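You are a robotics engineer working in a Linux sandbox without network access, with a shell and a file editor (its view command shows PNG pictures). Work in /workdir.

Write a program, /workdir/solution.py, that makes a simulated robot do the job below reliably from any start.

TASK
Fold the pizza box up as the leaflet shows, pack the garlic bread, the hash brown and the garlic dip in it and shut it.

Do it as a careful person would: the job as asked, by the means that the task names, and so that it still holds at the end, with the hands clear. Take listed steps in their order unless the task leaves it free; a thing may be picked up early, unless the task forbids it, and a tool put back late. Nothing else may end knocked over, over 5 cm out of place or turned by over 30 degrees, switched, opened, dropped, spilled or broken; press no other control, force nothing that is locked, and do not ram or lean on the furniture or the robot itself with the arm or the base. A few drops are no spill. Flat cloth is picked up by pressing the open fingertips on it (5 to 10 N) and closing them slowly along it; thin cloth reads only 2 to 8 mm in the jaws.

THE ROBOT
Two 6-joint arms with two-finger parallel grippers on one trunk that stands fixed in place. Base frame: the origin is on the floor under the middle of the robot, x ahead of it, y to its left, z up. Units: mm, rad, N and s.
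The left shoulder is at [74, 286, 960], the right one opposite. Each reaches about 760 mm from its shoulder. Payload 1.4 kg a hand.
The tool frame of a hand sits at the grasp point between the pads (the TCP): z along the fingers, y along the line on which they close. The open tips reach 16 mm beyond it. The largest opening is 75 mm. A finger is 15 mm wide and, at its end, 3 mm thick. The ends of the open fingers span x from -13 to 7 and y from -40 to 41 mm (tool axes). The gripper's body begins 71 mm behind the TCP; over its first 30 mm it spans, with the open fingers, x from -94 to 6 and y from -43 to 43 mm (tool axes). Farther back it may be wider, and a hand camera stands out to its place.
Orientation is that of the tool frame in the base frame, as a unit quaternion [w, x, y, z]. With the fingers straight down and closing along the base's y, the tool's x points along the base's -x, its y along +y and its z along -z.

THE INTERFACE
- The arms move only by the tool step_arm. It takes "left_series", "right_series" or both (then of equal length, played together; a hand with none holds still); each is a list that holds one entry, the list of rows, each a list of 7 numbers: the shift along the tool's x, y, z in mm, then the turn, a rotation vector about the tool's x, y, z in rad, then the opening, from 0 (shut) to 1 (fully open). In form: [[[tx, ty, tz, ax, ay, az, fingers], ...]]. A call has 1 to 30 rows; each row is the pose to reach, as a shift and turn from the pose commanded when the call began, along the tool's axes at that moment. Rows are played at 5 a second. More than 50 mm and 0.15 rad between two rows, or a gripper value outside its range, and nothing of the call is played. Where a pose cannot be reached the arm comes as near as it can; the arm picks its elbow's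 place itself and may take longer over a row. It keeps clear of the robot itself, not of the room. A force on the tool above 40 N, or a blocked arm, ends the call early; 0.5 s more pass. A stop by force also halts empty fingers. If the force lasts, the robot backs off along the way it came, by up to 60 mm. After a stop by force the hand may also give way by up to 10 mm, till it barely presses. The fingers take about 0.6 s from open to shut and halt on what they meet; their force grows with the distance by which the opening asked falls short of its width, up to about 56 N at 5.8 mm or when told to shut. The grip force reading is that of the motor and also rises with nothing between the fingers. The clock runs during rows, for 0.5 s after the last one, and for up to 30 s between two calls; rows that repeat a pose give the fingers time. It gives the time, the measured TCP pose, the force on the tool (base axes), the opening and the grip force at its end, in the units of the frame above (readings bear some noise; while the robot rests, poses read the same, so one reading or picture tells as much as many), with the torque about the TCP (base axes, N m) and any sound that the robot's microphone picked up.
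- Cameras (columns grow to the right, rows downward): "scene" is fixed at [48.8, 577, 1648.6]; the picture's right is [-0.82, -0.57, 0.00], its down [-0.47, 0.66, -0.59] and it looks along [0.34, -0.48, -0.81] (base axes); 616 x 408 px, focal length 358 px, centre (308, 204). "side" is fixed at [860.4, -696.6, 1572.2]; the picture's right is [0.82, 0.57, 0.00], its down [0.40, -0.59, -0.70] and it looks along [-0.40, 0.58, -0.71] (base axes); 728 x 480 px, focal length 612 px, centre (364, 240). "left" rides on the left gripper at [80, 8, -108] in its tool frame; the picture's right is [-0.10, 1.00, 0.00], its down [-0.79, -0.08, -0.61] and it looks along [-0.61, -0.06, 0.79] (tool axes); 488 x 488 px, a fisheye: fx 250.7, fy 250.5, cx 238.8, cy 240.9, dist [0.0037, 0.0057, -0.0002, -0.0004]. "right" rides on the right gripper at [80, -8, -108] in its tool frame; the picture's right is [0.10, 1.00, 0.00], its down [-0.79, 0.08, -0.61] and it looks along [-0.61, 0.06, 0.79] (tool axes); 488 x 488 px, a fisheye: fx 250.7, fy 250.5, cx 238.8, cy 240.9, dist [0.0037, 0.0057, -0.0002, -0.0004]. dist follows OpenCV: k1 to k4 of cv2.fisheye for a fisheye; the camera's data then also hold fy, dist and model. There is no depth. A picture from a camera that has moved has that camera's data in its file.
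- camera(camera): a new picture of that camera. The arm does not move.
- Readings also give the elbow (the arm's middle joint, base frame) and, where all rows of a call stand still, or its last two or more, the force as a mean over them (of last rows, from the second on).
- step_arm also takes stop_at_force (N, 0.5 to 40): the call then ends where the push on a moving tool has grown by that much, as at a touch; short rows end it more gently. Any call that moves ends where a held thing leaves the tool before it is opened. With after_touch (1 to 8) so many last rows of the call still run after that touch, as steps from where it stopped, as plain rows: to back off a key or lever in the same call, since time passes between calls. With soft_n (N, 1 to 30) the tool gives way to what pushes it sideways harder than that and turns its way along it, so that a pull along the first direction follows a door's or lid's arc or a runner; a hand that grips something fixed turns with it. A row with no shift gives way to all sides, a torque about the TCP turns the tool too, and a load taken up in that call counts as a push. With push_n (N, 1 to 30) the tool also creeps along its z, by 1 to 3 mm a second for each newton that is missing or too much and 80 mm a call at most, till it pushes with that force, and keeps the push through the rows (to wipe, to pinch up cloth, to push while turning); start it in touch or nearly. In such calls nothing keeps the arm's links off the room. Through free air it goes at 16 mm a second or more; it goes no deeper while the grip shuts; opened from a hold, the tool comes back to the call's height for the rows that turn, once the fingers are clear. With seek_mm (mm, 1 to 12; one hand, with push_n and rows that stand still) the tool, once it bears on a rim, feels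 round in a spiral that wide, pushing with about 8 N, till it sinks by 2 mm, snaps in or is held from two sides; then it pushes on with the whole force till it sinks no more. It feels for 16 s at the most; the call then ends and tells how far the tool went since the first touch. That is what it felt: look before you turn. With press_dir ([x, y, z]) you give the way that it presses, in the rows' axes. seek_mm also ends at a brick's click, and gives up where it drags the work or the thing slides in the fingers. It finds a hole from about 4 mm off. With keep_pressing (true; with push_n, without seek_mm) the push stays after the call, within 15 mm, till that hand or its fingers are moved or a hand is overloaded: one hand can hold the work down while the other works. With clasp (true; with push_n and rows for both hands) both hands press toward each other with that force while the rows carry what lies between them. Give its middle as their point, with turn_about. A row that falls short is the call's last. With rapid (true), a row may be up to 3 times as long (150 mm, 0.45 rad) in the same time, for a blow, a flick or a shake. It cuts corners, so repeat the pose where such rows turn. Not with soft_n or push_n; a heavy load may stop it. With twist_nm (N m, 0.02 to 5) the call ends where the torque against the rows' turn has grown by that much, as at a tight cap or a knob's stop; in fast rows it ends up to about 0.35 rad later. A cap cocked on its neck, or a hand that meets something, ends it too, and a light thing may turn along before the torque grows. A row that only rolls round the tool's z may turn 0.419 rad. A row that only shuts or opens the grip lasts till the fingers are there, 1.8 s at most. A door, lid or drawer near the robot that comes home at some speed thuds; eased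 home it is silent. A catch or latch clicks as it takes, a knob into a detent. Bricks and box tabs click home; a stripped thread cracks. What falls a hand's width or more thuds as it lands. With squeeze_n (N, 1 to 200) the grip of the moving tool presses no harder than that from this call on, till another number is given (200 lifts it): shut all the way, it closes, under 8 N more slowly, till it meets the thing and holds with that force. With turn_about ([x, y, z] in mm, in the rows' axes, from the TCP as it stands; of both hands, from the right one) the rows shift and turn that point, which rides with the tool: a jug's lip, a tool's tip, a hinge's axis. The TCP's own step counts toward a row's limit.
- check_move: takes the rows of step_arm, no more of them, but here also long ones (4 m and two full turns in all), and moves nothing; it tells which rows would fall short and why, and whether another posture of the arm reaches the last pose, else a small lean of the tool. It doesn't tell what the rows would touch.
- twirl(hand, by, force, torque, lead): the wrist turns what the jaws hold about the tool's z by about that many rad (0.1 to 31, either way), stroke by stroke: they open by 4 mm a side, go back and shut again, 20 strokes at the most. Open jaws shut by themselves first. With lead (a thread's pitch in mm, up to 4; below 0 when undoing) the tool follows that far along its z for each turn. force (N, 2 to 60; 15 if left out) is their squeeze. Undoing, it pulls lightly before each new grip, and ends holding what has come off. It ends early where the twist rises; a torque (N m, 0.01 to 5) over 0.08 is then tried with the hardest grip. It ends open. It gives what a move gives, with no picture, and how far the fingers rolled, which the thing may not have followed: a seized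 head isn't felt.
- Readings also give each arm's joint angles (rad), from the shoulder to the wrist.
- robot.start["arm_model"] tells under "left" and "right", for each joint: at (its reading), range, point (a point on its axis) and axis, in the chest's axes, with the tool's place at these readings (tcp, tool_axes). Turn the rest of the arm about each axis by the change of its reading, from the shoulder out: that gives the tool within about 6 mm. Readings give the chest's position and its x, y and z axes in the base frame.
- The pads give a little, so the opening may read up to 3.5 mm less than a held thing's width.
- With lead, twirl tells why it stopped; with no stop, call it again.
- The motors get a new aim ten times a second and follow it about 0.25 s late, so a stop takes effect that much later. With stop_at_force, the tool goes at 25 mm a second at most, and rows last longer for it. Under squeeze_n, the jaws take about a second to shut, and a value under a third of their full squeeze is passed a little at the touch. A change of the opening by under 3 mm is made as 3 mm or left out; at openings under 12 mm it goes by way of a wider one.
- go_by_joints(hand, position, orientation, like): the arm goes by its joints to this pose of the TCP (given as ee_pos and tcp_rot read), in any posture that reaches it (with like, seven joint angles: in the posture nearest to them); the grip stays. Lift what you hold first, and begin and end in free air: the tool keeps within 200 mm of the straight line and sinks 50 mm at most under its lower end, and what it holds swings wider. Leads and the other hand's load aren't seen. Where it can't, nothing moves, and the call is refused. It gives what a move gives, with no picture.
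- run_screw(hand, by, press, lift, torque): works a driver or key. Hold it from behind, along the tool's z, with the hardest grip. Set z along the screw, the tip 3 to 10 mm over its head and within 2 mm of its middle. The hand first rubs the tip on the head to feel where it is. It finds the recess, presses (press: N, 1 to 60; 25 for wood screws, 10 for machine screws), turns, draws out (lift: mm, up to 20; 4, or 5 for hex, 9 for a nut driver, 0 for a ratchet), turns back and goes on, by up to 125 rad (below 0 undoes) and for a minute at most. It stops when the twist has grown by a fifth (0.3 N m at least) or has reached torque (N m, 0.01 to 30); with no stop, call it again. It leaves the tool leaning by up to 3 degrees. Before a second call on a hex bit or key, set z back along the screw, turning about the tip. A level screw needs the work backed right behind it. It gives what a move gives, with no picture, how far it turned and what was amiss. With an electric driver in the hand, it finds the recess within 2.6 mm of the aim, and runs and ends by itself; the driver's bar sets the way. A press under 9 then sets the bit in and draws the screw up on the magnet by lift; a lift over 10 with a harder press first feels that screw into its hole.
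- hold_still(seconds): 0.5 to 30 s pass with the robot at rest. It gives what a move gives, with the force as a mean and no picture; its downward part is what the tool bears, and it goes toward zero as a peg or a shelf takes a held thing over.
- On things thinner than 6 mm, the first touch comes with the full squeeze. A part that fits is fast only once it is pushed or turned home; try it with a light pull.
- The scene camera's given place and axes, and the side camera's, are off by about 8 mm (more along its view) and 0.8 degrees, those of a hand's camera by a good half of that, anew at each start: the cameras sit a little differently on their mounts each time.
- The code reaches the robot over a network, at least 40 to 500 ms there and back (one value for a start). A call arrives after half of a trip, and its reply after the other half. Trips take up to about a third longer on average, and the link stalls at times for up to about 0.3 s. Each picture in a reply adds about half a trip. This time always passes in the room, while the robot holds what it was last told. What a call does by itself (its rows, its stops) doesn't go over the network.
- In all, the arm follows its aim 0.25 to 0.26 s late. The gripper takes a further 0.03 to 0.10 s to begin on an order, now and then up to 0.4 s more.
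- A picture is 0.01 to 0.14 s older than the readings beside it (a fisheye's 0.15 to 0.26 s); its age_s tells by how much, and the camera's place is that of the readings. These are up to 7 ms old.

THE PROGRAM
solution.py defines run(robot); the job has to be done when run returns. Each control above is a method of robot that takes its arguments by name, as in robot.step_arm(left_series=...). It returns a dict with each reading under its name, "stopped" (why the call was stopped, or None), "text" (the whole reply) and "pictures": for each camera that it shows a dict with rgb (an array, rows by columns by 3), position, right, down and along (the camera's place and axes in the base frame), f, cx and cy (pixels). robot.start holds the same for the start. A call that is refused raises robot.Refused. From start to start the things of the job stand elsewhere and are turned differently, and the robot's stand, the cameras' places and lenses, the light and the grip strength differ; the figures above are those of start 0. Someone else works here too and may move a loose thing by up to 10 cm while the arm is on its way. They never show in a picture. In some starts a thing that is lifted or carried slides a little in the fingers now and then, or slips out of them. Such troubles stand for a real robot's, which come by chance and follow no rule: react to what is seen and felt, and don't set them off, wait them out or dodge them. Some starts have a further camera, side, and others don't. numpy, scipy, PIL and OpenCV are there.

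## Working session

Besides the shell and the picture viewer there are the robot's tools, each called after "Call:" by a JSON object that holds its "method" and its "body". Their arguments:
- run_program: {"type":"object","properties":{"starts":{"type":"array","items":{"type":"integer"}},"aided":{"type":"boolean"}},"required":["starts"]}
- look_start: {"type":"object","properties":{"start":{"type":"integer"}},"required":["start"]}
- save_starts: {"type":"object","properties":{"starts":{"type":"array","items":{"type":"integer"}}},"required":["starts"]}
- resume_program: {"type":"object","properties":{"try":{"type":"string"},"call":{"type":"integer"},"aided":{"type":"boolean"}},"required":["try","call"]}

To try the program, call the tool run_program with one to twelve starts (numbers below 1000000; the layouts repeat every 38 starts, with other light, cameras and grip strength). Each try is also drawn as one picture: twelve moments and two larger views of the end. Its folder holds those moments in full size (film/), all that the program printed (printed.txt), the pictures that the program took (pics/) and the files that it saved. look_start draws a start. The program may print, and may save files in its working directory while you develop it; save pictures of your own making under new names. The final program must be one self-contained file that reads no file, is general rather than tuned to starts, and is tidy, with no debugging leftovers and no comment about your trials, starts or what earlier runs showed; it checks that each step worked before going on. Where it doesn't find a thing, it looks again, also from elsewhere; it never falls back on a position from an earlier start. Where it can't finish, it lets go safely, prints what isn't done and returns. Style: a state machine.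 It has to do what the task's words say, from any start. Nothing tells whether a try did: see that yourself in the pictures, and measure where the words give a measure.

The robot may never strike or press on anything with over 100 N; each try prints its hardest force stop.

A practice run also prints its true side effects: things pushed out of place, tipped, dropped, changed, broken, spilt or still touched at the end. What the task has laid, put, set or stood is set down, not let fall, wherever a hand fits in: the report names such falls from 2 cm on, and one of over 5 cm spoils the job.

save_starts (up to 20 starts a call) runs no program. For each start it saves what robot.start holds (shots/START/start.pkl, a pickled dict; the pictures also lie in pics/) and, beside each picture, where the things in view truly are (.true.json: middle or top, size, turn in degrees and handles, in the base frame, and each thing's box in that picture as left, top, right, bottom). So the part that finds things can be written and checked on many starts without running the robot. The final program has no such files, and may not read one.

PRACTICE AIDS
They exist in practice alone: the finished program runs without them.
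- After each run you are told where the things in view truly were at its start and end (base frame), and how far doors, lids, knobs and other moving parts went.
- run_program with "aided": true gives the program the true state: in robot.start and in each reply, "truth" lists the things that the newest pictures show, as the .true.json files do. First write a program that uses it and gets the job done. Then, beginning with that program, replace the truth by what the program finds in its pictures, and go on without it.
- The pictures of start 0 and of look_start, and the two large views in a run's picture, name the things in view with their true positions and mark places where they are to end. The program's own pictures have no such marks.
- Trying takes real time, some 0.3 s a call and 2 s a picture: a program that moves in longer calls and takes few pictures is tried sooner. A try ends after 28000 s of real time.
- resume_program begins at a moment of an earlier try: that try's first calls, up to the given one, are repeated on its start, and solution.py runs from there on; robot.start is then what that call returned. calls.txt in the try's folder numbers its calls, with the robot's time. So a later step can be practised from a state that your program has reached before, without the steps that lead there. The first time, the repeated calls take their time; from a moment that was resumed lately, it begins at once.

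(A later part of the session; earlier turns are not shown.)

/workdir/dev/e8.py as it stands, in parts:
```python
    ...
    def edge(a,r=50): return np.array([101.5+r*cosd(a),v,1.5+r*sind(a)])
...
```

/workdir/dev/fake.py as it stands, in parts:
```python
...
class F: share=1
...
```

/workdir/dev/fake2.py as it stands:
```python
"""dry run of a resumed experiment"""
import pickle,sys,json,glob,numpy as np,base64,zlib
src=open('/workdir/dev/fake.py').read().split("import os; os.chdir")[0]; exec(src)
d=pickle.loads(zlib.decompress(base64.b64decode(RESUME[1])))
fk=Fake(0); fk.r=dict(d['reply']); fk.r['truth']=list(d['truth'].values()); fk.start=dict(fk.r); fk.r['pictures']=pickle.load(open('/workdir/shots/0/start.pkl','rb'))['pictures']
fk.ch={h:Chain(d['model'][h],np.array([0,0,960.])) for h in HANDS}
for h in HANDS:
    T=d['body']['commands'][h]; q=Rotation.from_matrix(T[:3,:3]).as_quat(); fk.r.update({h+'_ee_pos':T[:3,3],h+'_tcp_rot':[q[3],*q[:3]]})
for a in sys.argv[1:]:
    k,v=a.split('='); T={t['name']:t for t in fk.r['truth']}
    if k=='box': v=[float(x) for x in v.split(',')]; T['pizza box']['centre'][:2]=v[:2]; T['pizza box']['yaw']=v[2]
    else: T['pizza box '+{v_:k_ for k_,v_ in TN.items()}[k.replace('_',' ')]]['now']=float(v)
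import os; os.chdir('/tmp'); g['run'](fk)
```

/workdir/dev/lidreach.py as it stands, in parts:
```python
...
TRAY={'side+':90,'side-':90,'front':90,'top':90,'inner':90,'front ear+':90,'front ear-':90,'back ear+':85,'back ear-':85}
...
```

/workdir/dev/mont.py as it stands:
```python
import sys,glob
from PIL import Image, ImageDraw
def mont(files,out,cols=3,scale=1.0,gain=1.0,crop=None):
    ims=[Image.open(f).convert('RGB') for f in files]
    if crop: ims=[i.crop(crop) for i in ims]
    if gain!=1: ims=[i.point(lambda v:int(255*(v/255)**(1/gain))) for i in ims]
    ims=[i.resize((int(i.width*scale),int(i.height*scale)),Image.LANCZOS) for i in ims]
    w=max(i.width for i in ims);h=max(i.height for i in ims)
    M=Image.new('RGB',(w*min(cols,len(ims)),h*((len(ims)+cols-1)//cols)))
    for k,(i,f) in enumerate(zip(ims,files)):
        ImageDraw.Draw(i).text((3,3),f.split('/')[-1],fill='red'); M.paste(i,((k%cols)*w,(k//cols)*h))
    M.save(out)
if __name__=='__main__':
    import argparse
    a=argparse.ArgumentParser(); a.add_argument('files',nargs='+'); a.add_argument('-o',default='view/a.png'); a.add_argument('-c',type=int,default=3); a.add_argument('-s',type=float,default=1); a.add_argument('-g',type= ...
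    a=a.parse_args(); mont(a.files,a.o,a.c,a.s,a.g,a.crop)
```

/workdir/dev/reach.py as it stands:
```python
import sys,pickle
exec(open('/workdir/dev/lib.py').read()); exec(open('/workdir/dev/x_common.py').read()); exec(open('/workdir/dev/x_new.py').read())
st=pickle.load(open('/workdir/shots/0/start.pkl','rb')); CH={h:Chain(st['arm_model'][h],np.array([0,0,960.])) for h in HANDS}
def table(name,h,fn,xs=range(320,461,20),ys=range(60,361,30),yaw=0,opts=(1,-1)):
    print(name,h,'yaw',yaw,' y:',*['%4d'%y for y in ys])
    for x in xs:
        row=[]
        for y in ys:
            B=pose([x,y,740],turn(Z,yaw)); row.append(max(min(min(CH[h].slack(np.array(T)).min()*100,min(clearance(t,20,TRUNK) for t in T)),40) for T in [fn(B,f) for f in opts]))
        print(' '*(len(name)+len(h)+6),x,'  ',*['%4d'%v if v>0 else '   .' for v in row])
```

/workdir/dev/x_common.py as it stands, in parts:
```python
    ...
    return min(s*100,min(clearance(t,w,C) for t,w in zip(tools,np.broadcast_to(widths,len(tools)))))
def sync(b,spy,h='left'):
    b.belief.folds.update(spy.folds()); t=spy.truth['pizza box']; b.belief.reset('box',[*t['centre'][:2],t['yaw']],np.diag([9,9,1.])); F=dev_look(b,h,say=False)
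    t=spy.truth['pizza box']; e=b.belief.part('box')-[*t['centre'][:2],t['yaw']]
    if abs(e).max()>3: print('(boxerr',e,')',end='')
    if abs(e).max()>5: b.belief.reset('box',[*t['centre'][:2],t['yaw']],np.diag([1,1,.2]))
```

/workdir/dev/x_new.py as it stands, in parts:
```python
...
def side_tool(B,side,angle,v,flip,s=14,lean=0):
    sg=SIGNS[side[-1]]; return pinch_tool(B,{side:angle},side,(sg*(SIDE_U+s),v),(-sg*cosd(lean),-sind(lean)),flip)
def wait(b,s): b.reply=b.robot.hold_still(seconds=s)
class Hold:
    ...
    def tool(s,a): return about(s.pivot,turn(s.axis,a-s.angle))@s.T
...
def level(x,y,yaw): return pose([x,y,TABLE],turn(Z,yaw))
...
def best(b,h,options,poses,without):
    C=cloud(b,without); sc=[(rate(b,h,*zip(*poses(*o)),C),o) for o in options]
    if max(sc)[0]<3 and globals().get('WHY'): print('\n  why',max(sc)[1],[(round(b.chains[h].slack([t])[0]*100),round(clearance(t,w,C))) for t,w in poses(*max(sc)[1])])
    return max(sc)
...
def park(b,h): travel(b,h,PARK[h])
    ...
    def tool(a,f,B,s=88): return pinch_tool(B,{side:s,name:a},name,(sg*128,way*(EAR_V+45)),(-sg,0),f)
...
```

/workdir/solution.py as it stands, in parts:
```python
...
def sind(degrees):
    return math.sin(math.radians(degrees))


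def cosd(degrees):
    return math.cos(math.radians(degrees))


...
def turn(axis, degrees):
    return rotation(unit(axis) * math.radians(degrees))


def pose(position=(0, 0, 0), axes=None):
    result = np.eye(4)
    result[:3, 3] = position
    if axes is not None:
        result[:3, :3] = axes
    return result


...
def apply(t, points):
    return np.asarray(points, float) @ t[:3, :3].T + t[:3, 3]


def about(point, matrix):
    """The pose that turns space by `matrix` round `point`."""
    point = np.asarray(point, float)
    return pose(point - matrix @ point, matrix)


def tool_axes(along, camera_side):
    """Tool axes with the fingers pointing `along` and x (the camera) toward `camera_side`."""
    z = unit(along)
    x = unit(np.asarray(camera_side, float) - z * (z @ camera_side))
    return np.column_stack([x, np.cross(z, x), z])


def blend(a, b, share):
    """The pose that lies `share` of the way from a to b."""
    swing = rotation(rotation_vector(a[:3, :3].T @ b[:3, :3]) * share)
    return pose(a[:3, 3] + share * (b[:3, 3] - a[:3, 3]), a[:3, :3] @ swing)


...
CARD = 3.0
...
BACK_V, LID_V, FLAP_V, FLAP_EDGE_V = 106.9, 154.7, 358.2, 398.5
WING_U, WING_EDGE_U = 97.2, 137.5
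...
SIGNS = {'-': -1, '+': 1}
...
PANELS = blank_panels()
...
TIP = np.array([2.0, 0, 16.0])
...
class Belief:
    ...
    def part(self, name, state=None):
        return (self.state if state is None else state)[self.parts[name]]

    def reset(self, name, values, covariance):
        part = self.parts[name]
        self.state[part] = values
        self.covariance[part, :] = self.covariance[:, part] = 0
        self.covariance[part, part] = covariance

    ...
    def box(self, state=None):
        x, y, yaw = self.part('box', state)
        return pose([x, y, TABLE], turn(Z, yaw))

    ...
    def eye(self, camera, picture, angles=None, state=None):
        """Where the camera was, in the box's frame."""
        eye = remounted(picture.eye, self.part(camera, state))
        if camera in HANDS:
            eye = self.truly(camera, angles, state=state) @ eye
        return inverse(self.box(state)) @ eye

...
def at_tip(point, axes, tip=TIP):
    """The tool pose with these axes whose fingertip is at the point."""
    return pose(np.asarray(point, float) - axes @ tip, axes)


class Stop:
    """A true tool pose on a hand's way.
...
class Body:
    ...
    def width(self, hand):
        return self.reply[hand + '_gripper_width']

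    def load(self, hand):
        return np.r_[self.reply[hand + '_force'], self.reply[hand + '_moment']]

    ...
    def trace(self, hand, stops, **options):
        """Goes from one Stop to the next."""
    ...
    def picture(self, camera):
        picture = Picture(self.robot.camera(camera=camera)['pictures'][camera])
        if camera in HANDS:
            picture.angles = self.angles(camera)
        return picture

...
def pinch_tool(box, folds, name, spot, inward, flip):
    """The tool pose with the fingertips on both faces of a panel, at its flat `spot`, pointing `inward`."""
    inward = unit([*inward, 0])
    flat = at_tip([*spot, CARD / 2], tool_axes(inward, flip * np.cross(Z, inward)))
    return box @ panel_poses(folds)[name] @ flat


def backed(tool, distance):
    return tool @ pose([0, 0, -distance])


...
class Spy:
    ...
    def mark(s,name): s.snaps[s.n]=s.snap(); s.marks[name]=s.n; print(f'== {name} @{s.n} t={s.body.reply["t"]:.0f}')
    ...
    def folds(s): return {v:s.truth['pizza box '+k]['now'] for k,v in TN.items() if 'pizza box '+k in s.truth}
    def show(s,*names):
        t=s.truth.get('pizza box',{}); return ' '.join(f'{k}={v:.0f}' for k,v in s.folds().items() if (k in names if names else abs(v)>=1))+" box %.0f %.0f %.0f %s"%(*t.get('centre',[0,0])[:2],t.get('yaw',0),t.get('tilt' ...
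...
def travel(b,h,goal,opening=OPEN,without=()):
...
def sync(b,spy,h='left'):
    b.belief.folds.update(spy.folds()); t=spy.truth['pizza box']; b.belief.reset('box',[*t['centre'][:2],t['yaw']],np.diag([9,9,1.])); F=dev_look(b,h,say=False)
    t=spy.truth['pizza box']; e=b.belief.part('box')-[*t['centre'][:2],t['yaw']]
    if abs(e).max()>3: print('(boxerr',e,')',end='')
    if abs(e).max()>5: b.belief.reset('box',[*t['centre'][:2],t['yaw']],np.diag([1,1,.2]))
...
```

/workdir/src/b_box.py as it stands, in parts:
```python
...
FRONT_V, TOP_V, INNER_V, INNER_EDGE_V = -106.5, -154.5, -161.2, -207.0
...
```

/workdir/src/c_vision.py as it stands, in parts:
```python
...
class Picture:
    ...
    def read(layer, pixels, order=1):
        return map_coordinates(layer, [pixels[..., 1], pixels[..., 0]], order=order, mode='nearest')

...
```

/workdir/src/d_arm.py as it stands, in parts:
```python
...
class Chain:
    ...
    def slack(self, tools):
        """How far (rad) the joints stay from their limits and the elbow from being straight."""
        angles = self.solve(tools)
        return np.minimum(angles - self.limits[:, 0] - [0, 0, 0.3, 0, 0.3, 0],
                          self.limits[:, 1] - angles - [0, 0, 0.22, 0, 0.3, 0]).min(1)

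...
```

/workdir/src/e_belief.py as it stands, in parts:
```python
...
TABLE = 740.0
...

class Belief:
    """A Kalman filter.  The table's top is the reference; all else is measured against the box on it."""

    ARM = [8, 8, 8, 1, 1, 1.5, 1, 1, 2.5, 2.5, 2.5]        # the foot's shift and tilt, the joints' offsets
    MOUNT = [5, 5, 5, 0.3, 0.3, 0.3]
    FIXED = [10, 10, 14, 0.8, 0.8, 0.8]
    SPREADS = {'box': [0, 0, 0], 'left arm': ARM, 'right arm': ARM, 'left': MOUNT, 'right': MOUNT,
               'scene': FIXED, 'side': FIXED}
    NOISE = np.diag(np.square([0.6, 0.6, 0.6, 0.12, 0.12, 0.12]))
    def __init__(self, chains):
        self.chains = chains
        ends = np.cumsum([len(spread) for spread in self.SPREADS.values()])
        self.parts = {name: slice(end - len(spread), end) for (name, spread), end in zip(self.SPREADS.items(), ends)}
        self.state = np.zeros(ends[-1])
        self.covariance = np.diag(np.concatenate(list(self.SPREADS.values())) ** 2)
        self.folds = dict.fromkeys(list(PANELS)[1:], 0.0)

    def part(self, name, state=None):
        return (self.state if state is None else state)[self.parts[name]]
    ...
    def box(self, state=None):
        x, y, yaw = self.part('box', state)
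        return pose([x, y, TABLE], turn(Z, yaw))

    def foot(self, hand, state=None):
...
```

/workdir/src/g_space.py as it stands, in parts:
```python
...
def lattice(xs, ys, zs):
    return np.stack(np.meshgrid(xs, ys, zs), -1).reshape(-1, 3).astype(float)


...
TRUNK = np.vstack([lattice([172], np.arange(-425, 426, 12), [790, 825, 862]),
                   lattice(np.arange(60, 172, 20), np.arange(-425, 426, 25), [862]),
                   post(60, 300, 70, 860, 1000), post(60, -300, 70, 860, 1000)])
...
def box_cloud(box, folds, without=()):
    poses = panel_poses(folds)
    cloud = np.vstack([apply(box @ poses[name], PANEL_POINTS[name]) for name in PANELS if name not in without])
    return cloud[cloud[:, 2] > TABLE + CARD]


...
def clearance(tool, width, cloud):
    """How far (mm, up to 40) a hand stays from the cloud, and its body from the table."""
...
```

```bash
cd /workdir; cat >> dev/x_new.py <<'P'
import itertools
def front_grip(u,lean,flip,depth=28): return at_tip([u,-103.2,51-depth],tool_axes([sind(lean),0,-cosd(lean)],flip*X))
def tipped(B,a): return B@about([0,BACK_V,1.5],turn(X,-a))
FRONT_PARTS=['front','top','inner','front ear+','front ear-']
def do_tip(b,spy,h='left'):
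    B=b.belief.box(); x=B[0,3]
    path=lambda G,K,top,n=9:[tipped(blend(B,G,k),top*k)@K for k in np.linspace(0,1,n)]
    for top in (92,88,84,80,72):
        s,(u,lean,y,w)=best(b,h,list(itertools.product((0,50),(0,12,25),(-30,20),(0,8,15))),lambda u,lean,y,w:[(t,10) for t in [backed(B@front_grip(u,lean,-1),60)]+path(level(x+30,y,w),front_grip(u,lean,-1),top,5)],list(PANELS))
        if s>10: break
    print('tip',top,u,lean,y,w,'%.0f'%s,end=''); K=front_grip(u,lean,-1); G=level(x+30,y,w)
    travel(b,h,backed(B@K,60),36); sync(b,spy,h); B=b.belief.box()
    b.trace(h,[Stop(B@K,pace=25),Stop(B@K),Stop(B@K,0)],squeeze_n=200); print(' w%.1f'%b.width(h),end='')
    st=[Stop(t) for t in path(G,K,top,15)[1:]]
    b.trace(h,st+st[-1:]*2); wait(b,5); print(' bent',spy.show('back','lid','top'),b.load(h)); b.picture('scene')
    b.trace(h,st[-2::-1]+[Stop(B@K,rows=2),Stop(B@K,36),Stop(backed(B@K,60))]); sync(b,spy,h); print(' ->',spy.show())
def wing_tool(B,name,back,a,lam,v,flip,r=27):
    sg=SIGNS[name[-1]]; return pinch_tool(B,{'back':back,name:a},name,(sg*(WING_U+r),v),(-sg*sind(lam),-cosd(lam)),flip)
def flap_tool(B,back,a,lam,u,flip,r=27): return pinch_tool(B,{'back':back,'flap':a},'flap',(u,FLAP_V+r),(cosd(lam),-sind(lam)),flip)
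def swung(A,C,x_mid,n=14):
    """box poses on a turn from A to C, each (x, y, yaw), nearest to the robot half way"""
    A,C=np.array(A,float),np.array(C,float); P=[A+(C-A)*k for k in np.linspace(0,1,n)]
    return [level(p[0]+(min(x_mid,p[0])-p[0])*max(0,-sind(p[2])),p[1],p[2]) for p in P]
def do_spin(b,spy,goal,x_mid=330,h='left'):
    B=b.belief.box(); A=b.belief.part('box').copy(); F=spy.folds(); K=lambda v,f:side_tool(np.eye(4),'side-',90,v,f,22)
    s,(v,f)=best(b,h,list(itertools.product((-60,-40,0),(1,-1))),lambda v,f:[(backed(B@K(v,f),60),36)]+[(G@K(v,f),3) for G in swung(A,goal,x_mid)],list(PANELS)); print('spin',v,f,'%.0f'%s,end=''); K=K(v,f)
    travel(b,h,backed(B@K,60),36); sync(b,spy,h); B=b.belief.box(); A=b.belief.part('box').copy()
    b.trace(h,[Stop(B@K,pace=25),Stop(B@K),Stop(B@K,0)],squeeze_n=200); print(' w%.1f'%b.width(h),end='')
    b.trace(h,[Stop(G@K) for G in swung(A,goal,x_mid)[1:]]+[Stop(level(*goal)@K,push=-8*Z,rows=3)]); b.belief.reset('box',goal,np.diag([25,25,4.])); b.grip=K; print(' ->',spy.show('back','side-'),b.load(h))
def do_wing(b,spy,name,top=157,h='right'):
    B=b.belief.box(); F=spy.folds(); b0=F['back']; f=-SIGNS[name[-1]]
    def tools(B,lam,a0,b1,n=8): return [wing_tool(B,name,b0+(b1-b0)*min(1,1.5*k),a0+(top-a0)*k,lam,331,f) for k in np.linspace(0,1,n)]
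    s,(lam,a0,b1)=best(b,h,list(itertools.product((10,20),(0,15,30),(b0,b0+8,b0+16))),lambda lam,a0,b1:[(t,5) for t in [backed(tools(B,lam,a0,b1)[0],45)]+tools(B,lam,a0,b1)],['lid','flap','wing+','wing-','back']); print(name,lam,a0,'%.0f %.0f'%(b1,s),end='')
    E=lambda:at_tip(apply(wing_tool(b.belief.box(),name,b0,F[name],lam,331,f),TIP),tools(b.belief.box(),lam,a0,b1)[0][:3,:3])
    travel(b,h,backed(E(),75),50); sync(b,spy,h); B=b.belief.box(); T=tools(B,lam,a0,b1,22)
    b.trace(h,[Stop(E(),pace=25),Stop(E()),Stop(T[0],20),Stop(T[0],0,rows=2)],squeeze_n=200); print(' w%.1f'%b.width(h),spy.show(name,'back','flap'),end='')
    b.trace(h,[Stop(t) for t in T[1:]+T[-1:]*2]); wait(b,10); print(' bent',spy.show(name,'back','lid','flap','side-'),'w%.1f'%b.width(h),b.load(h)); b.picture('scene'); b.picture(h)
    T=[wing_tool(B,name,b1+(b0-b1)*k,top+(.6*top-top)*k,lam,331,f) for k in np.linspace(0,1,9)[1:]]
    b.trace(h,[Stop(t) for t in T+T[-1:]]+[Stop(T[-1],24),Stop(backed(T[-1],80))]); sync(b,spy,h); print(' ->',spy.show(name,'back','lid','flap','side-'))
P
cat > dev/e33.py <<'P'
def experiment(b,spy):
    park(b,'right'); P=b.tool('left'); b.trace('left',[Stop(P),Stop(P,36),Stop(backed(P,70))])
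    do_tip(b,spy); spy.mark('tip')
    do_spin(b,spy,(385,220,-208)); spy.mark('spin')
    do_wing(b,spy,'wing-'); spy.mark('wing-')
    do_wing(b,spy,'wing+'); spy.mark('wing+')
P
dev/mk dev/e33.py 056 143; echo WHY=1 >> solution.py; python3 dev/fake2.py; python3 dev/fake2.py back=53 2>&1 | tail -8
```

```text
    return np.vstack([TRUNK,box_cloud(b.belief.box(),b.belief.folds,without)]+P)
                            ~~~~~~~~~^^^^^^^^^^^^^^^^^^^^^^^^^^^^^^^^^^^^^^^
  File "solution.py", line 867, in box_cloud
    cloud = np.vstack([apply(box @ poses[name], PANEL_POINTS[name]) for name in PANELS if name not in without])
    return _nx.concatenate(arrs, 0, dtype=dtype, casting=casting)
           ~~~~~~~~~~~~~~~^^^^^^^^^^^^^^^^^^^^^^^^^^^^^^^^^^^^^^^
ValueError: need at least one array to concatenateTraceback (most recent call last):
  File "/workdir/dev/fake2.py", line 13, in <module>
    import os; os.chdir('/tmp'); g['run'](fk)
                                 ~~~~~~~~^^^^
  File "solution.py", line 1074, in run
    try: experiment(b,spy)
         ~~~~~~~~~~^^^^^^^
  File "solution.py", line 1361, in experiment
    do_tip(b,spy); spy.mark('tip')
    ~~~~~~^^^^^^^
  File "solution.py", line 1328, in do_tip
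    s,(u,lean,y,w)=best(b,h,list(itertools.product((0,50),(0,12,25),(-30,20),(0,8,15))),lambda u,lean,y,w:[(t,10) for t in [backed(B@front_grip(u,lean,-1),60)]+path(level(x+30,y,w),front_grip(u,lean,-1),top,5)],list(PANELS))
                   ~~~~^^^^^^^^^^^^^^^^^^^^^^^^^^^^^^^^^^^^^^^^^^^^^^^^^^^^^^^^^^^^^^^^^^^^^^^^^^^^^^^^^^^^^^^^^^^^^^^^^^^^^^^^^^^^^^^^^^^^^^^^^^^^^^^^^^^^^^^^^^^^^^^^^^^^^^^^^^^^^^^^^^^^^^^^^^^^^^^^^^^^^^^^^^^^^^^^^^^^^^^^^
  File "solution.py", line 1197, in best
    C=cloud(b,without); sc=[(rate(b,h,*zip(*poses(*o)),C),o) for o in options]
  File "solution.py", line 1079, in cloud
    return np.vstack([TRUNK,box_cloud(b.belief.box(),b.belief.folds,without)]+P)
                            ~~~~~~~~~^^^^^^^^^^^^^^^^^^^^^^^^^^^^^^^^^^^^^^^
  File "solution.py", line 867, in box_cloud
    cloud = np.vstack([apply(box @ poses[name], PANEL_POINTS[name]) for name in PANELS if name not in without])
    return _nx.concatenate(arrs, 0, dtype=dtype, casting=casting)
           ~~~~~~~~~~~~~~~^^^^^^^^^^^^^^^^^^^^^^^^^^^^^^^^^^^^^^^
ValueError: need at least one array to concatenate
```

```bash
cd /workdir; sed -i 's/cloud = np.vstack(\[apply(box @ poses\[name\], PANEL_POINTS\[name\]) for name in PANELS if name not in without\])/cloud = np.vstack([box[:3, 3]] + [apply(box @ poses[name], PANEL_POINTS[name]) for name in PANELS if name not in without])/' src/g_space.py; dev/mk dev/e33.py 056 143; echo WHY=1 >> solution.py;  python3 dev/fake2.py 2>&1 | tail -8;  python3 dev/fake2.py back=53 2>&1 | tail -8
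```

```text
  why (20, 30, 16.1) [(-108, -22), (-107, -30), (-98, -11), (-90, 11), (-85, 36), (-101, 40), (-79, 40), (-83, 40), (-89, 40)]
wing+ 20 30 16 -108LIMIT -1.074547943518674
LIMIT -1.0745479435187006
 w0.0 back=0 flap=0 wing+=1 box 362 187 -15 LIMIT -1.066998977141701
 bent side-=91 back=0 lid=-0 flap=0 wing+=1 box 362 187 -15  w0.0 [-0.3 -0.1 -0.7 -0.  -0.   0. ]
LIMIT -1.0269130279815326
 -> side-=91 back=0 lid=-0 flap=0 wing+=1 box 362 187 -15 
== wing+ @168 t=469
  why (10, 15, 53.0) [(-62, 40), (-59, 40), (-56, 40), (-53, 40), (-54, 40), (-92, 40), (-86, 40), (-52, 40), (-54, 40)]
wing+ 10 15 53 -91LIMIT -0.8671595069153057
LIMIT -0.621548638596342
 w0.0 back=53 flap=0 wing+=1 box 362 187 -15 LIMIT -1.0403305547516566
 bent side-=91 back=53 lid=-0 flap=0 wing+=1 box 362 187 -15  w0.0 [-0.3 -0.1 -0.7 -0.  -0.   0. ]
LIMIT -1.0358600115608092
 -> side-=91 back=53 lid=-0 flap=0 wing+=1 box 362 187 -15 
== wing+ @168 t=466
```

```bash
cd /workdir; sed -i "s/^import os; os.chdir('\/tmp'); g\['run'\](fk)/g['sync']=lambda b,spy,h='left':b.belief.folds.update(spy.folds())\nimport os; os.chdir('\/tmp'); g['run'](fk)/" dev/fake2.py; python3 dev/fake2.py back=53 2>&1 | cut -c1-250 | tail -22
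```

```text
  why (50, 25, -30, 0) [(74, 40), (78, 40), (84, 40), (64, 40), (30, 40), (5, 40)]
tip 88 50 25 -30 0 15 w0.0 bent top=93 back=53 lid=-0 box 362 187 -15  [-0.8 -0.3  6.7  0.1 -0.1 -0. ]
 -> side-=91 side+=90 front ear-=90 front ear+=90 back ear-=80 back ear+=80 front=89 top=93 inner=86 back=53 wing+=1 box 362 187 -15 
== tip @151 t=401
spin 0 -1 14 w0.0 -> side-=91 back=53 box 362 187 -15  [-0.8 -0.3  6.7  0.1 -0.1 -0. ]
== spin @154 t=413
wing- 20 15 53 40 w0.0 back=53 flap=0 wing-=0 box 362 187 -15  bent side-=91 back=53 lid=-0 flap=0 wing-=0 box 362 187 -15  w0.0 [-0.3 -0.1 -0.7 -0.  -0.   0. ]
 -> side-=91 back=53 lid=-0 flap=0 wing-=0 box 362 187 -15 
== wing- @161 t=438
wing+ 20 30 53 40 w0.0 back=53 flap=0 wing+=1 box 362 187 -15  bent side-=91 back=53 lid=-0 flap=0 wing+=1 box 362 187 -15  w0.0 [-0.3 -0.1 -0.7 -0.  -0.   0. ]
 -> side-=91 back=53 lid=-0 flap=0 wing+=1 box 362 187 -15 
== wing+ @168 t=462
```

Call:
{"method": "resume_program", "body": {"try": "056_start35", "call": 143, "aided": true}}

```text
start 35: the program ran to its end; ended at 450 s after 24 calls; force stops 0; side effects: order box right dust is still touched; order box left side is still touched; picture: runs/057_start35/film.png
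truly, at the start (base frame, mm): pizza box middle [405.0, 235.0, 741.0], turned -11.0 degrees; garlic bread middle [444.0, -226.0, 760.0], turned -170.0 degrees; pizza box inside top [406.0, 237.0, 743.0], turned -11.0 degrees; hash brown middle [444.0, -136.0, 759.0], turned -180.0 degrees; garlic dip middle [415.0, -56.0, 764.0], turned -162.0 degrees; pizza box left front ear middle [257.0, 129.0, 741.0], turned to -0.0 degrees (shut 90.0, open 0.0); pizza box front wall middle [380.0, 107.0, 741.0], turned to -0.0 degrees (shut 90.0, open 0.0); pizza box wall top middle [375.0, 80.0, 741.0], turned to 0.0 degrees (shut 90.0, open 0.0); pizza box inner wall middle [370.0, 53.0, 741.0], turned to 0.0 degrees (shut 90.0, open 0.0); pizza box left side middle [282.0, 259.0, 741.0], turned to 0.0 degrees (shut 90.0, open 0.0); pizza box right front ear middle [503.0, 81.0, 741.0], turned to -0.0 degrees (shut 90.0, open 0.0); order board middle [435.0, -142.0, 745.0], turned -174.0 degrees; pizza box right side middle [529.0, 211.0, 741.0], turned to 0.0 degrees (shut 90.0, open 0.0); pizza box left back ear middle [307.0, 387.0, 741.0], turned to 0.0 degrees (shut 90.0, open 0.0); pizza box back wall middle [431.0, 363.0, 741.0], turned to -0.0 degrees (shut 90.0, open 0.0); pizza box right back ear middle [554.0, 339.0, 741.0], turned to 0.0 degrees (shut 90.0, open 0.0)
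truly, at the end (base frame, mm): pizza box middle [396.0, 230.0, 741.0], turned 147.0 degrees; garlic bread middle [444.0, -226.0, 760.0], turned -170.0 degrees; pizza box inside top [395.0, 228.0, 743.0], turned 147.0 degrees; hash brown middle [444.0, -136.0, 759.0], turned -180.0 degrees; garlic dip middle [415.0, -56.0, 764.0], turned -162.0 degrees; pizza box left side middle [481.0, 174.0, 766.0], turned to 88.9 degrees (shut 90.0, open 0.0); pizza box left back ear middle [400.0, 99.0, 766.0], turned to 81.3 degrees (shut 90.0, open 0.0); pizza box left front ear middle [513.0, 277.0, 766.0], turned to 89.6 degrees (shut 90.0, open 0.0); pizza box lid flap middle [235.0, -17.0, 931.0], turned to -3.5 degrees (shut 90.0, open 0.0); pizza box inner wall middle [450.0, 313.0, 766.0], turned to 91.1 degrees (shut 90.0, open 0.0); pizza box right lid wing middle [181.0, 113.0, 844.0], turned to 9.9 degrees (shut 90.0, open 0.0); pizza box wall top middle [452.0, 317.0, 790.0], turned to 88.1 degrees (shut 90.0, open 0.0); pizza box front wall middle [454.0, 319.0, 766.0], turned to 89.4 degrees (shut 90.0, open 0.0); pizza box back wall middle [325.0, 122.0, 752.0], turned to 25.1 degrees (shut 90.0, open 0.0); pizza box lid middle [278.0, 49.0, 840.0], turned to 24.8 degrees (shut 90.0, open 0.0); pizza box right side middle [310.0, 286.0, 766.0], turned to 88.8 degrees (shut 90.0, open 0.0)
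truly, parts that move: pizza box left front ear turns from 90 (shut) to 0 (open) degrees: -0 at the start, -0 to 89.6 on the way, 89.6 at the end; pizza box front wall turns from 90 (shut) to 0 (open) degrees: -0 at the start, -0 to 90 on the way, 89.4 at the end; pizza box wall top turns from 90 (shut) to 0 (open) degrees: 0 at the start, 0 to 93.4 on the way, 88.1 at the end; pizza box inner wall turns from 90 (shut) to 0 (open) degrees: 0 at the start, 0 to 109.8 on the way, 91.1 at the end; pizza box left side turns from 90 (shut) to 0 (open) degrees: 0 at the start, 0 to 91.3 on the way, 88.9 at the end; pizza box right front ear turns from 90 (shut) to 0 (open) degrees: -0 at the start, -0 to -0 on the way, -0 at the end; pizza box right side turns from 90 (shut) to 0 (open) degrees: 0 at the start, 0 to 90 on the way, 88.8 at the end; pizza box left back ear turns from 90 (shut) to 0 (open) degrees: 0 at the start, 0 to 89 on the way, 81.3 at the end

  why (50, 25, -30, 0) [(74, 40), (78, 40), (84, 40), (64, 40), (30, 40), (5, 40)]
tip 88 50 25 -30 0 15 w8.7 bent top=88 back=82 lid=8 box 403 67 -1 89 [ 0.6  0.5  3.5 -0.2  0.1  0. ]
 -> side-=89 side+=89 front ear-=90 front ear+=90 back ear-=83 back ear+=83 front=89 top=88 inner=91 back=28 lid=7 wing+=1 box 370 182 -15 
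== tip @153 t=404
spin 0 -1 15 w2.2 -> side-=90 back=26 box 385 213 159  [ 3.8 -0.5  7.7 -0.1  0.7  1. ]
== spin @157 t=417
wing- 10 30 42 23 w0.0 back=27 flap=0 wing-=0 box 385 213 159  bent side-=90 back=42 lid=2 flap=-16 wing-=14 box 389 227 150  w0.0 [ 3.4 -6.3  2.2 -0.1  0.4 -0.2]
 look right 20 0.06 1.9 [ 6.2  6.3 -0.6] {}
 -> side-=90 back=37 lid=2 flap=-5 wing-=2 box 388 227 151 
== wing- @166 t=446
wing+ 10 30 53 19FAILED the right arm stopped: right hand out of reach, approached as far as the arm can: row 11 (row 11: the arm would meet the robot's body; short by 14.0 mm and 0.035 rad)
```

```bash
cd /workdir; cat dev/calls.py; python3 dev/calls.py 057 144 167 right back lid flap wing- | cut -c1-220; ls runs/057_start35/pics; python3 dev/mont.py runs/057_start35/pics/*_scene.png runs/057_start35/pics/*_right.png -c 3 -s 0.8
```

```text
import sys
exec(open('/workdir/dev/lib.py').read())
D=pickle.load(open(glob.glob(f'/workdir/runs/{sys.argv[1]}*/log.pkl')[0],'rb')); a,z=int(sys.argv[2]),int(sys.argv[3]); h=sys.argv[4] if len(sys.argv)>4 else 'left'; names=sys.argv[5:]
snap=pickle.loads(D['snaps'][min([k for k in D['snaps'] if k>=z] or [max(D['snaps'])])])
ch={k:Chain(D['model'][k],np.array([0,0,960.])) for k in HANDS}; bel=Belief(ch); vars(bel).update(snap['belief']); NT={v:'pizza box '+k for k,v in TN.items()}
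f=lambda v:','.join('%.0f'%x for x in v)
for e in D['log']:
    if a<=e['n']<=z and e['name']!='camera' and (h+'_series' in e['kw'] or e['name']!='step_arm'):
        r=e['reply']; ang=np.array(r[h+'_joint angles'])[JOINTS]; ld=np.r_[r[h+'_force'],r[h+'_moment']]
        T=bel.truly(h,ang,ld)@read_pose(r,h); t=e.get('true',{}).get('pizza box'); B=pose([*t['centre'][:2],740],turn(Z,t['yaw'])) if t else bel.box(); T=inverse(B)@T; w=r[h+'_gripper_width']
        print(e['n'],f(apply(T,TIP+Y*finger_offset(w))),'/',f(apply(T,TIP-Y*finger_offset(w))),'z',f(np.degrees(np.arcsin(T[:2,2]))),'w%.0f g%.0f'%(w,r[h+'_gripper_force']),'F',f(ld[:3]@B[:3,:3]),'box',t and f([*t['centre'][:2],t['yaw']]),f([e['true'][NT[n]]['now'] for n in names]),'STOP'*bool(r['stopped']))
144 30,-561,205 / 50,-635,205 z -0,-0 w75 g0 F 0,-1,0 box 362,187,-15 0,-0,0,0 
150 -150,-431,205 / -149,-509,205 z -1,-0 w75 g0 F -0,-0,0 box 403,67,-1 82,8,0,0 
158 -74,370,158 / -98,393,118 z 3,-59 w51 g0 F 0,-0,-0 box 385,213,159 26,11,0,0 
160 -122,300,114 / -122,300,114 z 9,-58 w0 g40 F 1,1,0 box 385,213,159 27,11,0,0 
161 -134,273,160 / -134,273,160 z -8,-42 w0 g40 F -6,3,4 box 389,227,150 42,2,-15,15 
162 -134,274,159 / -134,274,159 z -8,-42 w0 g40 F -6,4,2 box 389,227,150 42,2,-16,14 
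165 -140,356,173 / -165,352,175 z 6,-53 w24 g0 F -2,-1,0 box 388,227,151 37,2,-5,2 
167 134,320,183 / 109,292,218 z -6,-47 w50 g0 F -1,-0,-1 box 396,230,147 25,25,-4,2 
183_right.json
183_right.png
188_left.json
188_left.png
192_scene.json
192_scene.png
194_left.json
194_left.png
196_left.json
196_left.png
200_right.json
200_right.png
205_scene.json
205_scene.png
206_right.json
206_right.png
208_right.json
208_right.png
```

View /workdir/view/a.png

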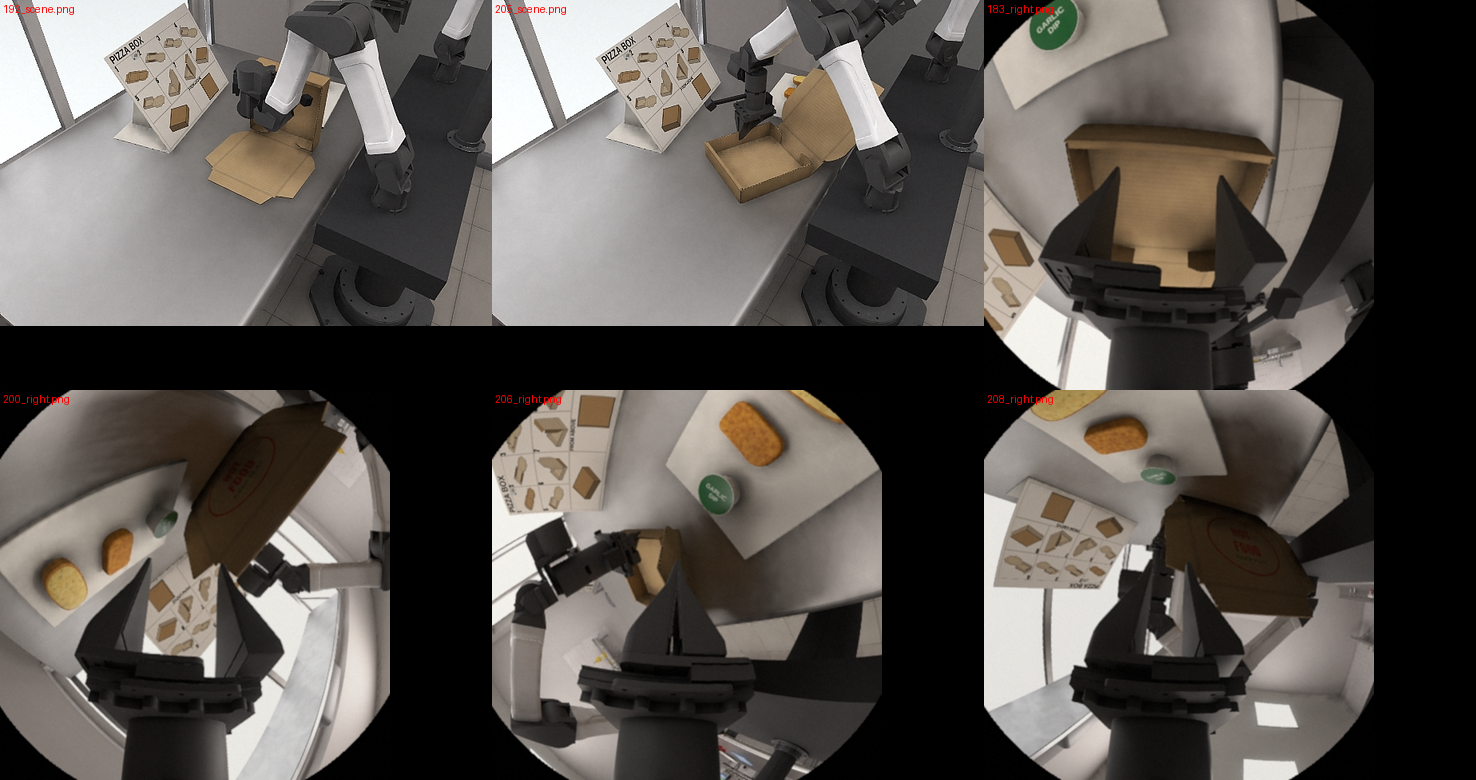

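```bash
cd /workdir; python3 - <<'P'
import pickle
D=pickle.load(open('runs/057_start35/log.pkl','rb'))
for e in D['log']:
    if 146<=e['n']<=158 and e['name']!='camera':
        T=e['true']; print(e['n'],e['name'],round(e['reply']['t']),[T['pizza box '+k]['now'] for k in('back wall','lid','left back ear','right lid wing')],T['pizza box']['centre'],T['pizza box']['yaw'],T['pizza box']['tilt'],e['reply']['left_moment'])
P
cat > /tmp/s2.py <<'P'
exec(open('/workdir/dev/lidreach.py').read())
from scipy.spatial import cKDTree
TR=cKDTree(np.vstack([TRUNK,lattice([172],np.arange(-425,426,12),[808,843])]))
def boxroom(B,F): return TR.query(box_cloud(B,F))[0].min()
def scan2(name,b0,tilt,y,ws=range(-230,-179,10),xs=(380,400,420,440),h='right'):
    print(name,'y',y,'b0',b0,'tilt',tilt); tl=about([0,FRONT_V,0],turn(X,tilt))
    for w in ws:
        row=[]
        for x in xs:
            B=level(x,y,w)@tl; room=boxroom(B,{**TRAY,'back':b0}); bst=(0,)
            if room>12:
              for lam,a0,b1 in itertools.product((0,10,20,35),(0,15,30),(b0,b0+12,b0+24)):
                f=-SIGNS[name[-1]]; T=[wing_tool(B,name,b0+(b1-b0)*min(1,1.5*k),a0+(157-a0)*k,lam,331,f) for k in np.linspace(0,1,7)]; T=np.array([backed(T[0],45)]+T)
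                s=CH[h].slack(T).min()*100-a0/5
                if s>bst[0]: s=min(s,min(clearance(t,5,OBS) for t in T)-a0/5)
                if s>bst[0]: bst=(s,lam,a0,b1)
            row.append('%3.0f|%2.0f %-10s'%(room,bst[0],str(bst[1:]).replace(' ','')[1:-1]))
        print(w,*row)
for tilt in (0,20):
  for y in (170,240):
    for n in('wing+','wing-'): scan2(n,33,tilt,y)
P
time python3 /tmp/s2.py
```

```text
146 step_arm 387 [-0.0, 0.0, 80.2, 1.3] [361.0, 187.0, 742.0] -15.0 0 [0.02, 0.0, 0.0]
148 step_arm 389 [-0.0, 0.0, 80.1, 1.3] [362.0, 187.0, 742.0] -15.0 0 [0.05, 0.02, 0.0]
149 step_arm 393 [81.4, 8.3, 88.9, 1.3] [403.0, 67.0, 855.0] -1.0 89 [-0.06, 0.13, 0.1]
150 hold_still 399 [81.9, 8.1, 89.0, 1.3] [403.0, 67.0, 854.0] -1.0 89 [-0.18, 0.13, 0.02]
152 step_arm 404 [28.4, 7.2, 83.1, 1.3] [370.0, 182.0, 741.0] -15.0 0 [-0.05, 0.02, 0.03]
154 step_arm 408 [28.4, 7.2, 83.1, 1.3] [370.0, 182.0, 741.0] -15.0 0 [-0.02, -0.02, -0.04]
156 step_arm 411 [28.4, 7.2, 83.1, 1.3] [370.0, 182.0, 742.0] -15.0 0 [0.05, -0.18, 0.0]
157 step_arm 417 [26.3, 11.0, 83.7, 1.3] [385.0, 213.0, 741.0] 159.0 0 [-0.05, 0.7, 1.0]
158 step_arm 420 [26.4, 11.0, 85.1, 1.3] [385.0, 213.0, 741.0] 159.0 0 [-0.05, 0.51, 0.88]
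wing+ y 170 b0 33 tilt 0
-230   5| 0              3| 0              1| 0              2| 0           
-220   4| 0              4| 0              4| 0              4| 0           
-210   1| 0              3| 0              5| 0              2| 0           
-200   2| 0              3| 0             17|14 35,30,33    37|17 35,30,33  
-190  21| 0             41| 0             61| 0             81| 0           
-180  71| 0             91| 0            111| 0            131| 0           
wing- y 170 b0 33 tilt 0
-230   5| 0              3| 0              1| 0              2| 0           
-220   4| 0              4| 0              4| 0              4| 0           
-210   1| 0              3| 0              5| 0              2| 0           
-200   2| 0              3| 0             17|31 20,30,45    37|27 0,0,57    
-190  21|20 10,0,57     41|14 10,15,57    61| 8 10,0,57     81| 6 10,0,45   
-180  71| 0             91| 0            111| 0            131| 0           
wing+ y 240 b0 33 tilt 0
-230   4| 0              2| 0              1| 0              4| 0           
-220   3| 0              3| 0              2| 0              5| 0           
-210   3| 0              4| 0              3| 0              3| 0           
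-200   2| 0              4| 0             17|17 20,30,33    37|17 35,30,33  
-190  21|14 35,30,33    41|17 35,30,33    61|19 35,30,33    81|20 35,30,33  
-180  71| 3 35,30,33    91| 4 35,30,33   111| 7 10,30,33   131|14 10,30,33  
wing- y 240 b0 33 tilt 0
-230   4| 0              2| 0              1| 0              4| 0           
-220   3| 0              3| 0              2| 0              5| 0           
-210   3| 0              4| 0              3| 0              3| 0           
-200   2| 0              4| 0             17|36 0,0,45      37|36 0,0,33    
-190  21|25 0,0,57      41|15 0,0,45      61|12 0,0,33      81| 1 0,0,33    
-180  71| 0             91| 0            111| 0            131| 0           
wing+ y 170 b0 33 tilt 20
-230  24|32 0,0,33      38|38 0,0,33      53|40 0,0,33      70|40 0,0,33    
-220  25|40 0,0,33      39|40 0,0,33      54|40 0,0,33      72|40 0,0,33    
-210  31|40 0,0,33      45|40 0,0,33      61|40 0,0,33      79|40 0,0,33    
-200  40|40 0,0,33      56|40 0,0,33      74|40 0,0,33      92|40 10,0,33   
-190  55|37 0,15,33     73|37 10,15,33    91|36 10,15,33   110|34 0,30,33   
-180  77|21 10,30,33    96|17 10,30,33   115|12 10,30,33   134| 6 10,30,33  
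wing- y 170 b0 33 tilt 20
-230  24|40 0,0,33      38|40 0,0,33      53|40 0,0,33      70|40 0,0,33    
-220  25|40 0,0,33      39|40 0,0,33      54|40 0,0,33      72|40 0,0,33    
-210  31|40 0,0,33      45|40 0,0,33      61|40 0,0,33      79|40 0,0,33    
-200  40|37 0,0,33      56|33 0,0,33      74|30 0,0,33      92|28 0,0,33    
-190  55| 9 0,0,33      73| 6 0,0,33      91| 0            110| 0           
-180  77| 0             96| 0            115| 0            134| 0           
wing+ y 240 b0 33 tilt 20
-230  24|29 0,0,33      38|32 0,0,33      53|33 0,0,33      70|33 0,15,33   
-220  25|40 0,0,33      39|40 0,0,33      54|40 0,0,33      72|40 0,0,33    
-210  31|40 0,0,33      45|40 0,0,33      61|40 0,0,33      79|40 0,0,33    
-200  41|40 0,0,33      56|40 0,0,33      74|40 0,0,33      92|40 0,0,33    
-190  55|40 10,0,33     73|37 0,15,33     91|37 0,15,33    110|37 0,15,33   
-180  77|34 0,30,33     96|34 0,30,33    115|29 0,30,33    134|24 0,30,33   
wing- y 240 b0 33 tilt 20
-230  24|40 10,0,33     38|40 0,0,33      53|40 0,0,33      70|40 0,0,33    
-220  25|40 0,0,33      39|40 0,0,33      54|40 0,0,33      72|40 0,0,33    
-210  31|40 0,0,33      45|40 0,0,33      61|40 0,0,33      79|40 0,0,33    
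-200  41|40 0,0,33      56|40 0,0,33      74|40 0,0,33      92|40 0,0,33    
-190  55|25 0,0,33      73| 0             91| 0            110| 0           
-180  77| 0             96| 0            115| 0            134| 0           
real	0m21.433s
user	0m21.425s
sys	0m0.105s
```

```bash
cd /workdir; python3 - <<'P'
import re
s=open('src/e_belief.py').read()
s=s.replace("""        self.folds = dict.fromkeys(list(PANELS)[1:], 0.0)
""","""        self.folds = dict.fromkeys(list(PANELS)[1:], 0.0)
        self.tilt = 0.0
""")
s=s.replace("""        x, y, yaw = self.part('box', state)
        return pose([x, y, TABLE], turn(Z, yaw))
""","""        return placed(*self.part('box', state), self.tilt)
""")
s=s.replace("""class Belief:""","""def placed(x, y, yaw, tilt=0.0):
    \"\"\"The box's pose on the table; with a tilt, it stands on its front edge.\"\"\"
    return pose([x, y, TABLE + (CARD / 2 - FRONT_V) * sind(tilt)], turn(Z, yaw) @ turn(X, tilt))


class Belief:""")
open('src/e_belief.py','w').write(s)
s=open('dev/x_new.py').read()
s=s.replace("""    return [level(p[0]+(min(x_mid,p[0])-p[0])*max(0,-sind(p[2])),p[1],p[2]) for p in P]""","""    return [placed(p[0]+(min(x_mid,p[0])-p[0])*max(0,-sind(p[2])),p[1],p[2],min(tilt,7*k,last+7*(n-1-k))) for k,p in enumerate(P)]""").replace("def swung(A,C,x_mid,n=14)","def swung(A,C,x_mid,tilt=20,last=20,n=16)")
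s=s.replace("[Stop(level(*goal)@K,push=-8*Z,rows=3)]); b.belief.reset('box',goal,np.diag([25,25,4.]));","[Stop(placed(*goal,20)@K,push=-1*Z,rows=3)]); b.belief.reset('box',goal,np.diag([25,25,4.])); b.belief.tilt=20;")
s=s.replace("itertools.product((-60,-40,0),(1,-1))),lambda v,f:[(backed(B@K(v,f),60),36)]","itertools.product((-40,-20,0,20),(1,-1))),lambda v,f:[(backed(B@K(v,f),60),36)]")
s=s.replace("K=lambda v,f:side_tool(np.eye(4),'side-',90,v,f,22)","K=lambda v,f:side_tool(np.eye(4),'side-',90,v,f,14)")
s=s.replace("wing_tool(B,name,back,a,lam,v,flip,r=27):\n    sg=SIGNS[name[-1]]; return pinch_tool(B,{'back':back,name:a}","wing_tool(B,name,back,a,lam,v,flip,r=27):\n    sg=SIGNS[name[-1]]; return pinch_tool(B,{'back':back,'lid':LID[0],name:a}")
s=s.replace("def do_wing(b,spy,name,top=157,h='right'):\n    B=b.belief.box(); F=spy.folds();","LID=[0]\ndef do_wing(b,spy,name,top=157,h='right'):\n    B=b.belief.box(); F=spy.folds(); LID[0]=F['lid'];")
s=s.replace("itertools.product((10,20),(0,15,30),(b0,b0+8,b0+16))","itertools.product((10,),(0,),(b0,b0+8))")
s=s.replace("travel(b,h,backed(E(),75),50); sync(b,spy,h); B=b.belief.box(); T=","travel(b,h,backed(E(),75),50); sync(b,spy,h); F=spy.folds(); b1+=F['back']-b0; b0=F['back']; LID[0]=F['lid']; B=b.belief.box(); T=")
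open('dev/x_new.py','w').write(s)
s=open('dev/x_common.py').read()
s=s.replace("""def sync(b,spy,h='left'):
""","""def sync(b,spy,h='left'):
    if b.belief.tilt:
        b.picture(h); b.picture('scene'); b.belief.folds.update(spy.folds()); t=spy.truth['pizza box']; b.belief.reset('box',[*t['centre'][:2],t['yaw']],np.diag([1,1,.2])); b.belief.tilt=t['tilt']; return
""")
open('dev/x_common.py','w').write(s)
P
cat > dev/e34.py <<'P'
def experiment(b,spy):
    do_spin(b,spy,(400,215,-213)); spy.mark('spin')
    do_wing(b,spy,'wing-'); spy.mark('wing-')
    do_wing(b,spy,'wing+'); spy.mark('wing+')
P
dev/mk dev/e34.py 057 153; echo WHY=1 >> solution.py;  python3 dev/fake2.py 2>&1 | cut -c1-250 | tail -12
```

```text
spin 20 -1 6 w0.0 -> side-=89 back=28 box 370 182 -15  [ 1.5 -1.9  0.2 -0.1  0.   0. ]
== spin @157 t=417
wing- 10 0 28 40 w0.0 back=28 flap=0 wing-=0 box 370 182 -15  bent side-=89 back=28 lid=7 flap=0 wing-=0 box 370 182 -15  w0.0 [ 0.  -0.1  1.2 -0.  -0.  -0. ]
 -> side-=89 back=28 lid=7 flap=0 wing-=0 box 370 182 -15 
== wing- @164 t=442
wing+ 10 0 28 40 w0.0 back=28 flap=0 wing+=1 box 370 182 -15  bent side-=89 back=28 lid=7 flap=0 wing+=1 box 370 182 -15  w0.0 [ 0.  -0.1  1.2 -0.  -0.  -0. ]
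 -> side-=89 back=28 lid=7 flap=0 wing+=1 box 370 182 -15 
== wing+ @171 t=468
```

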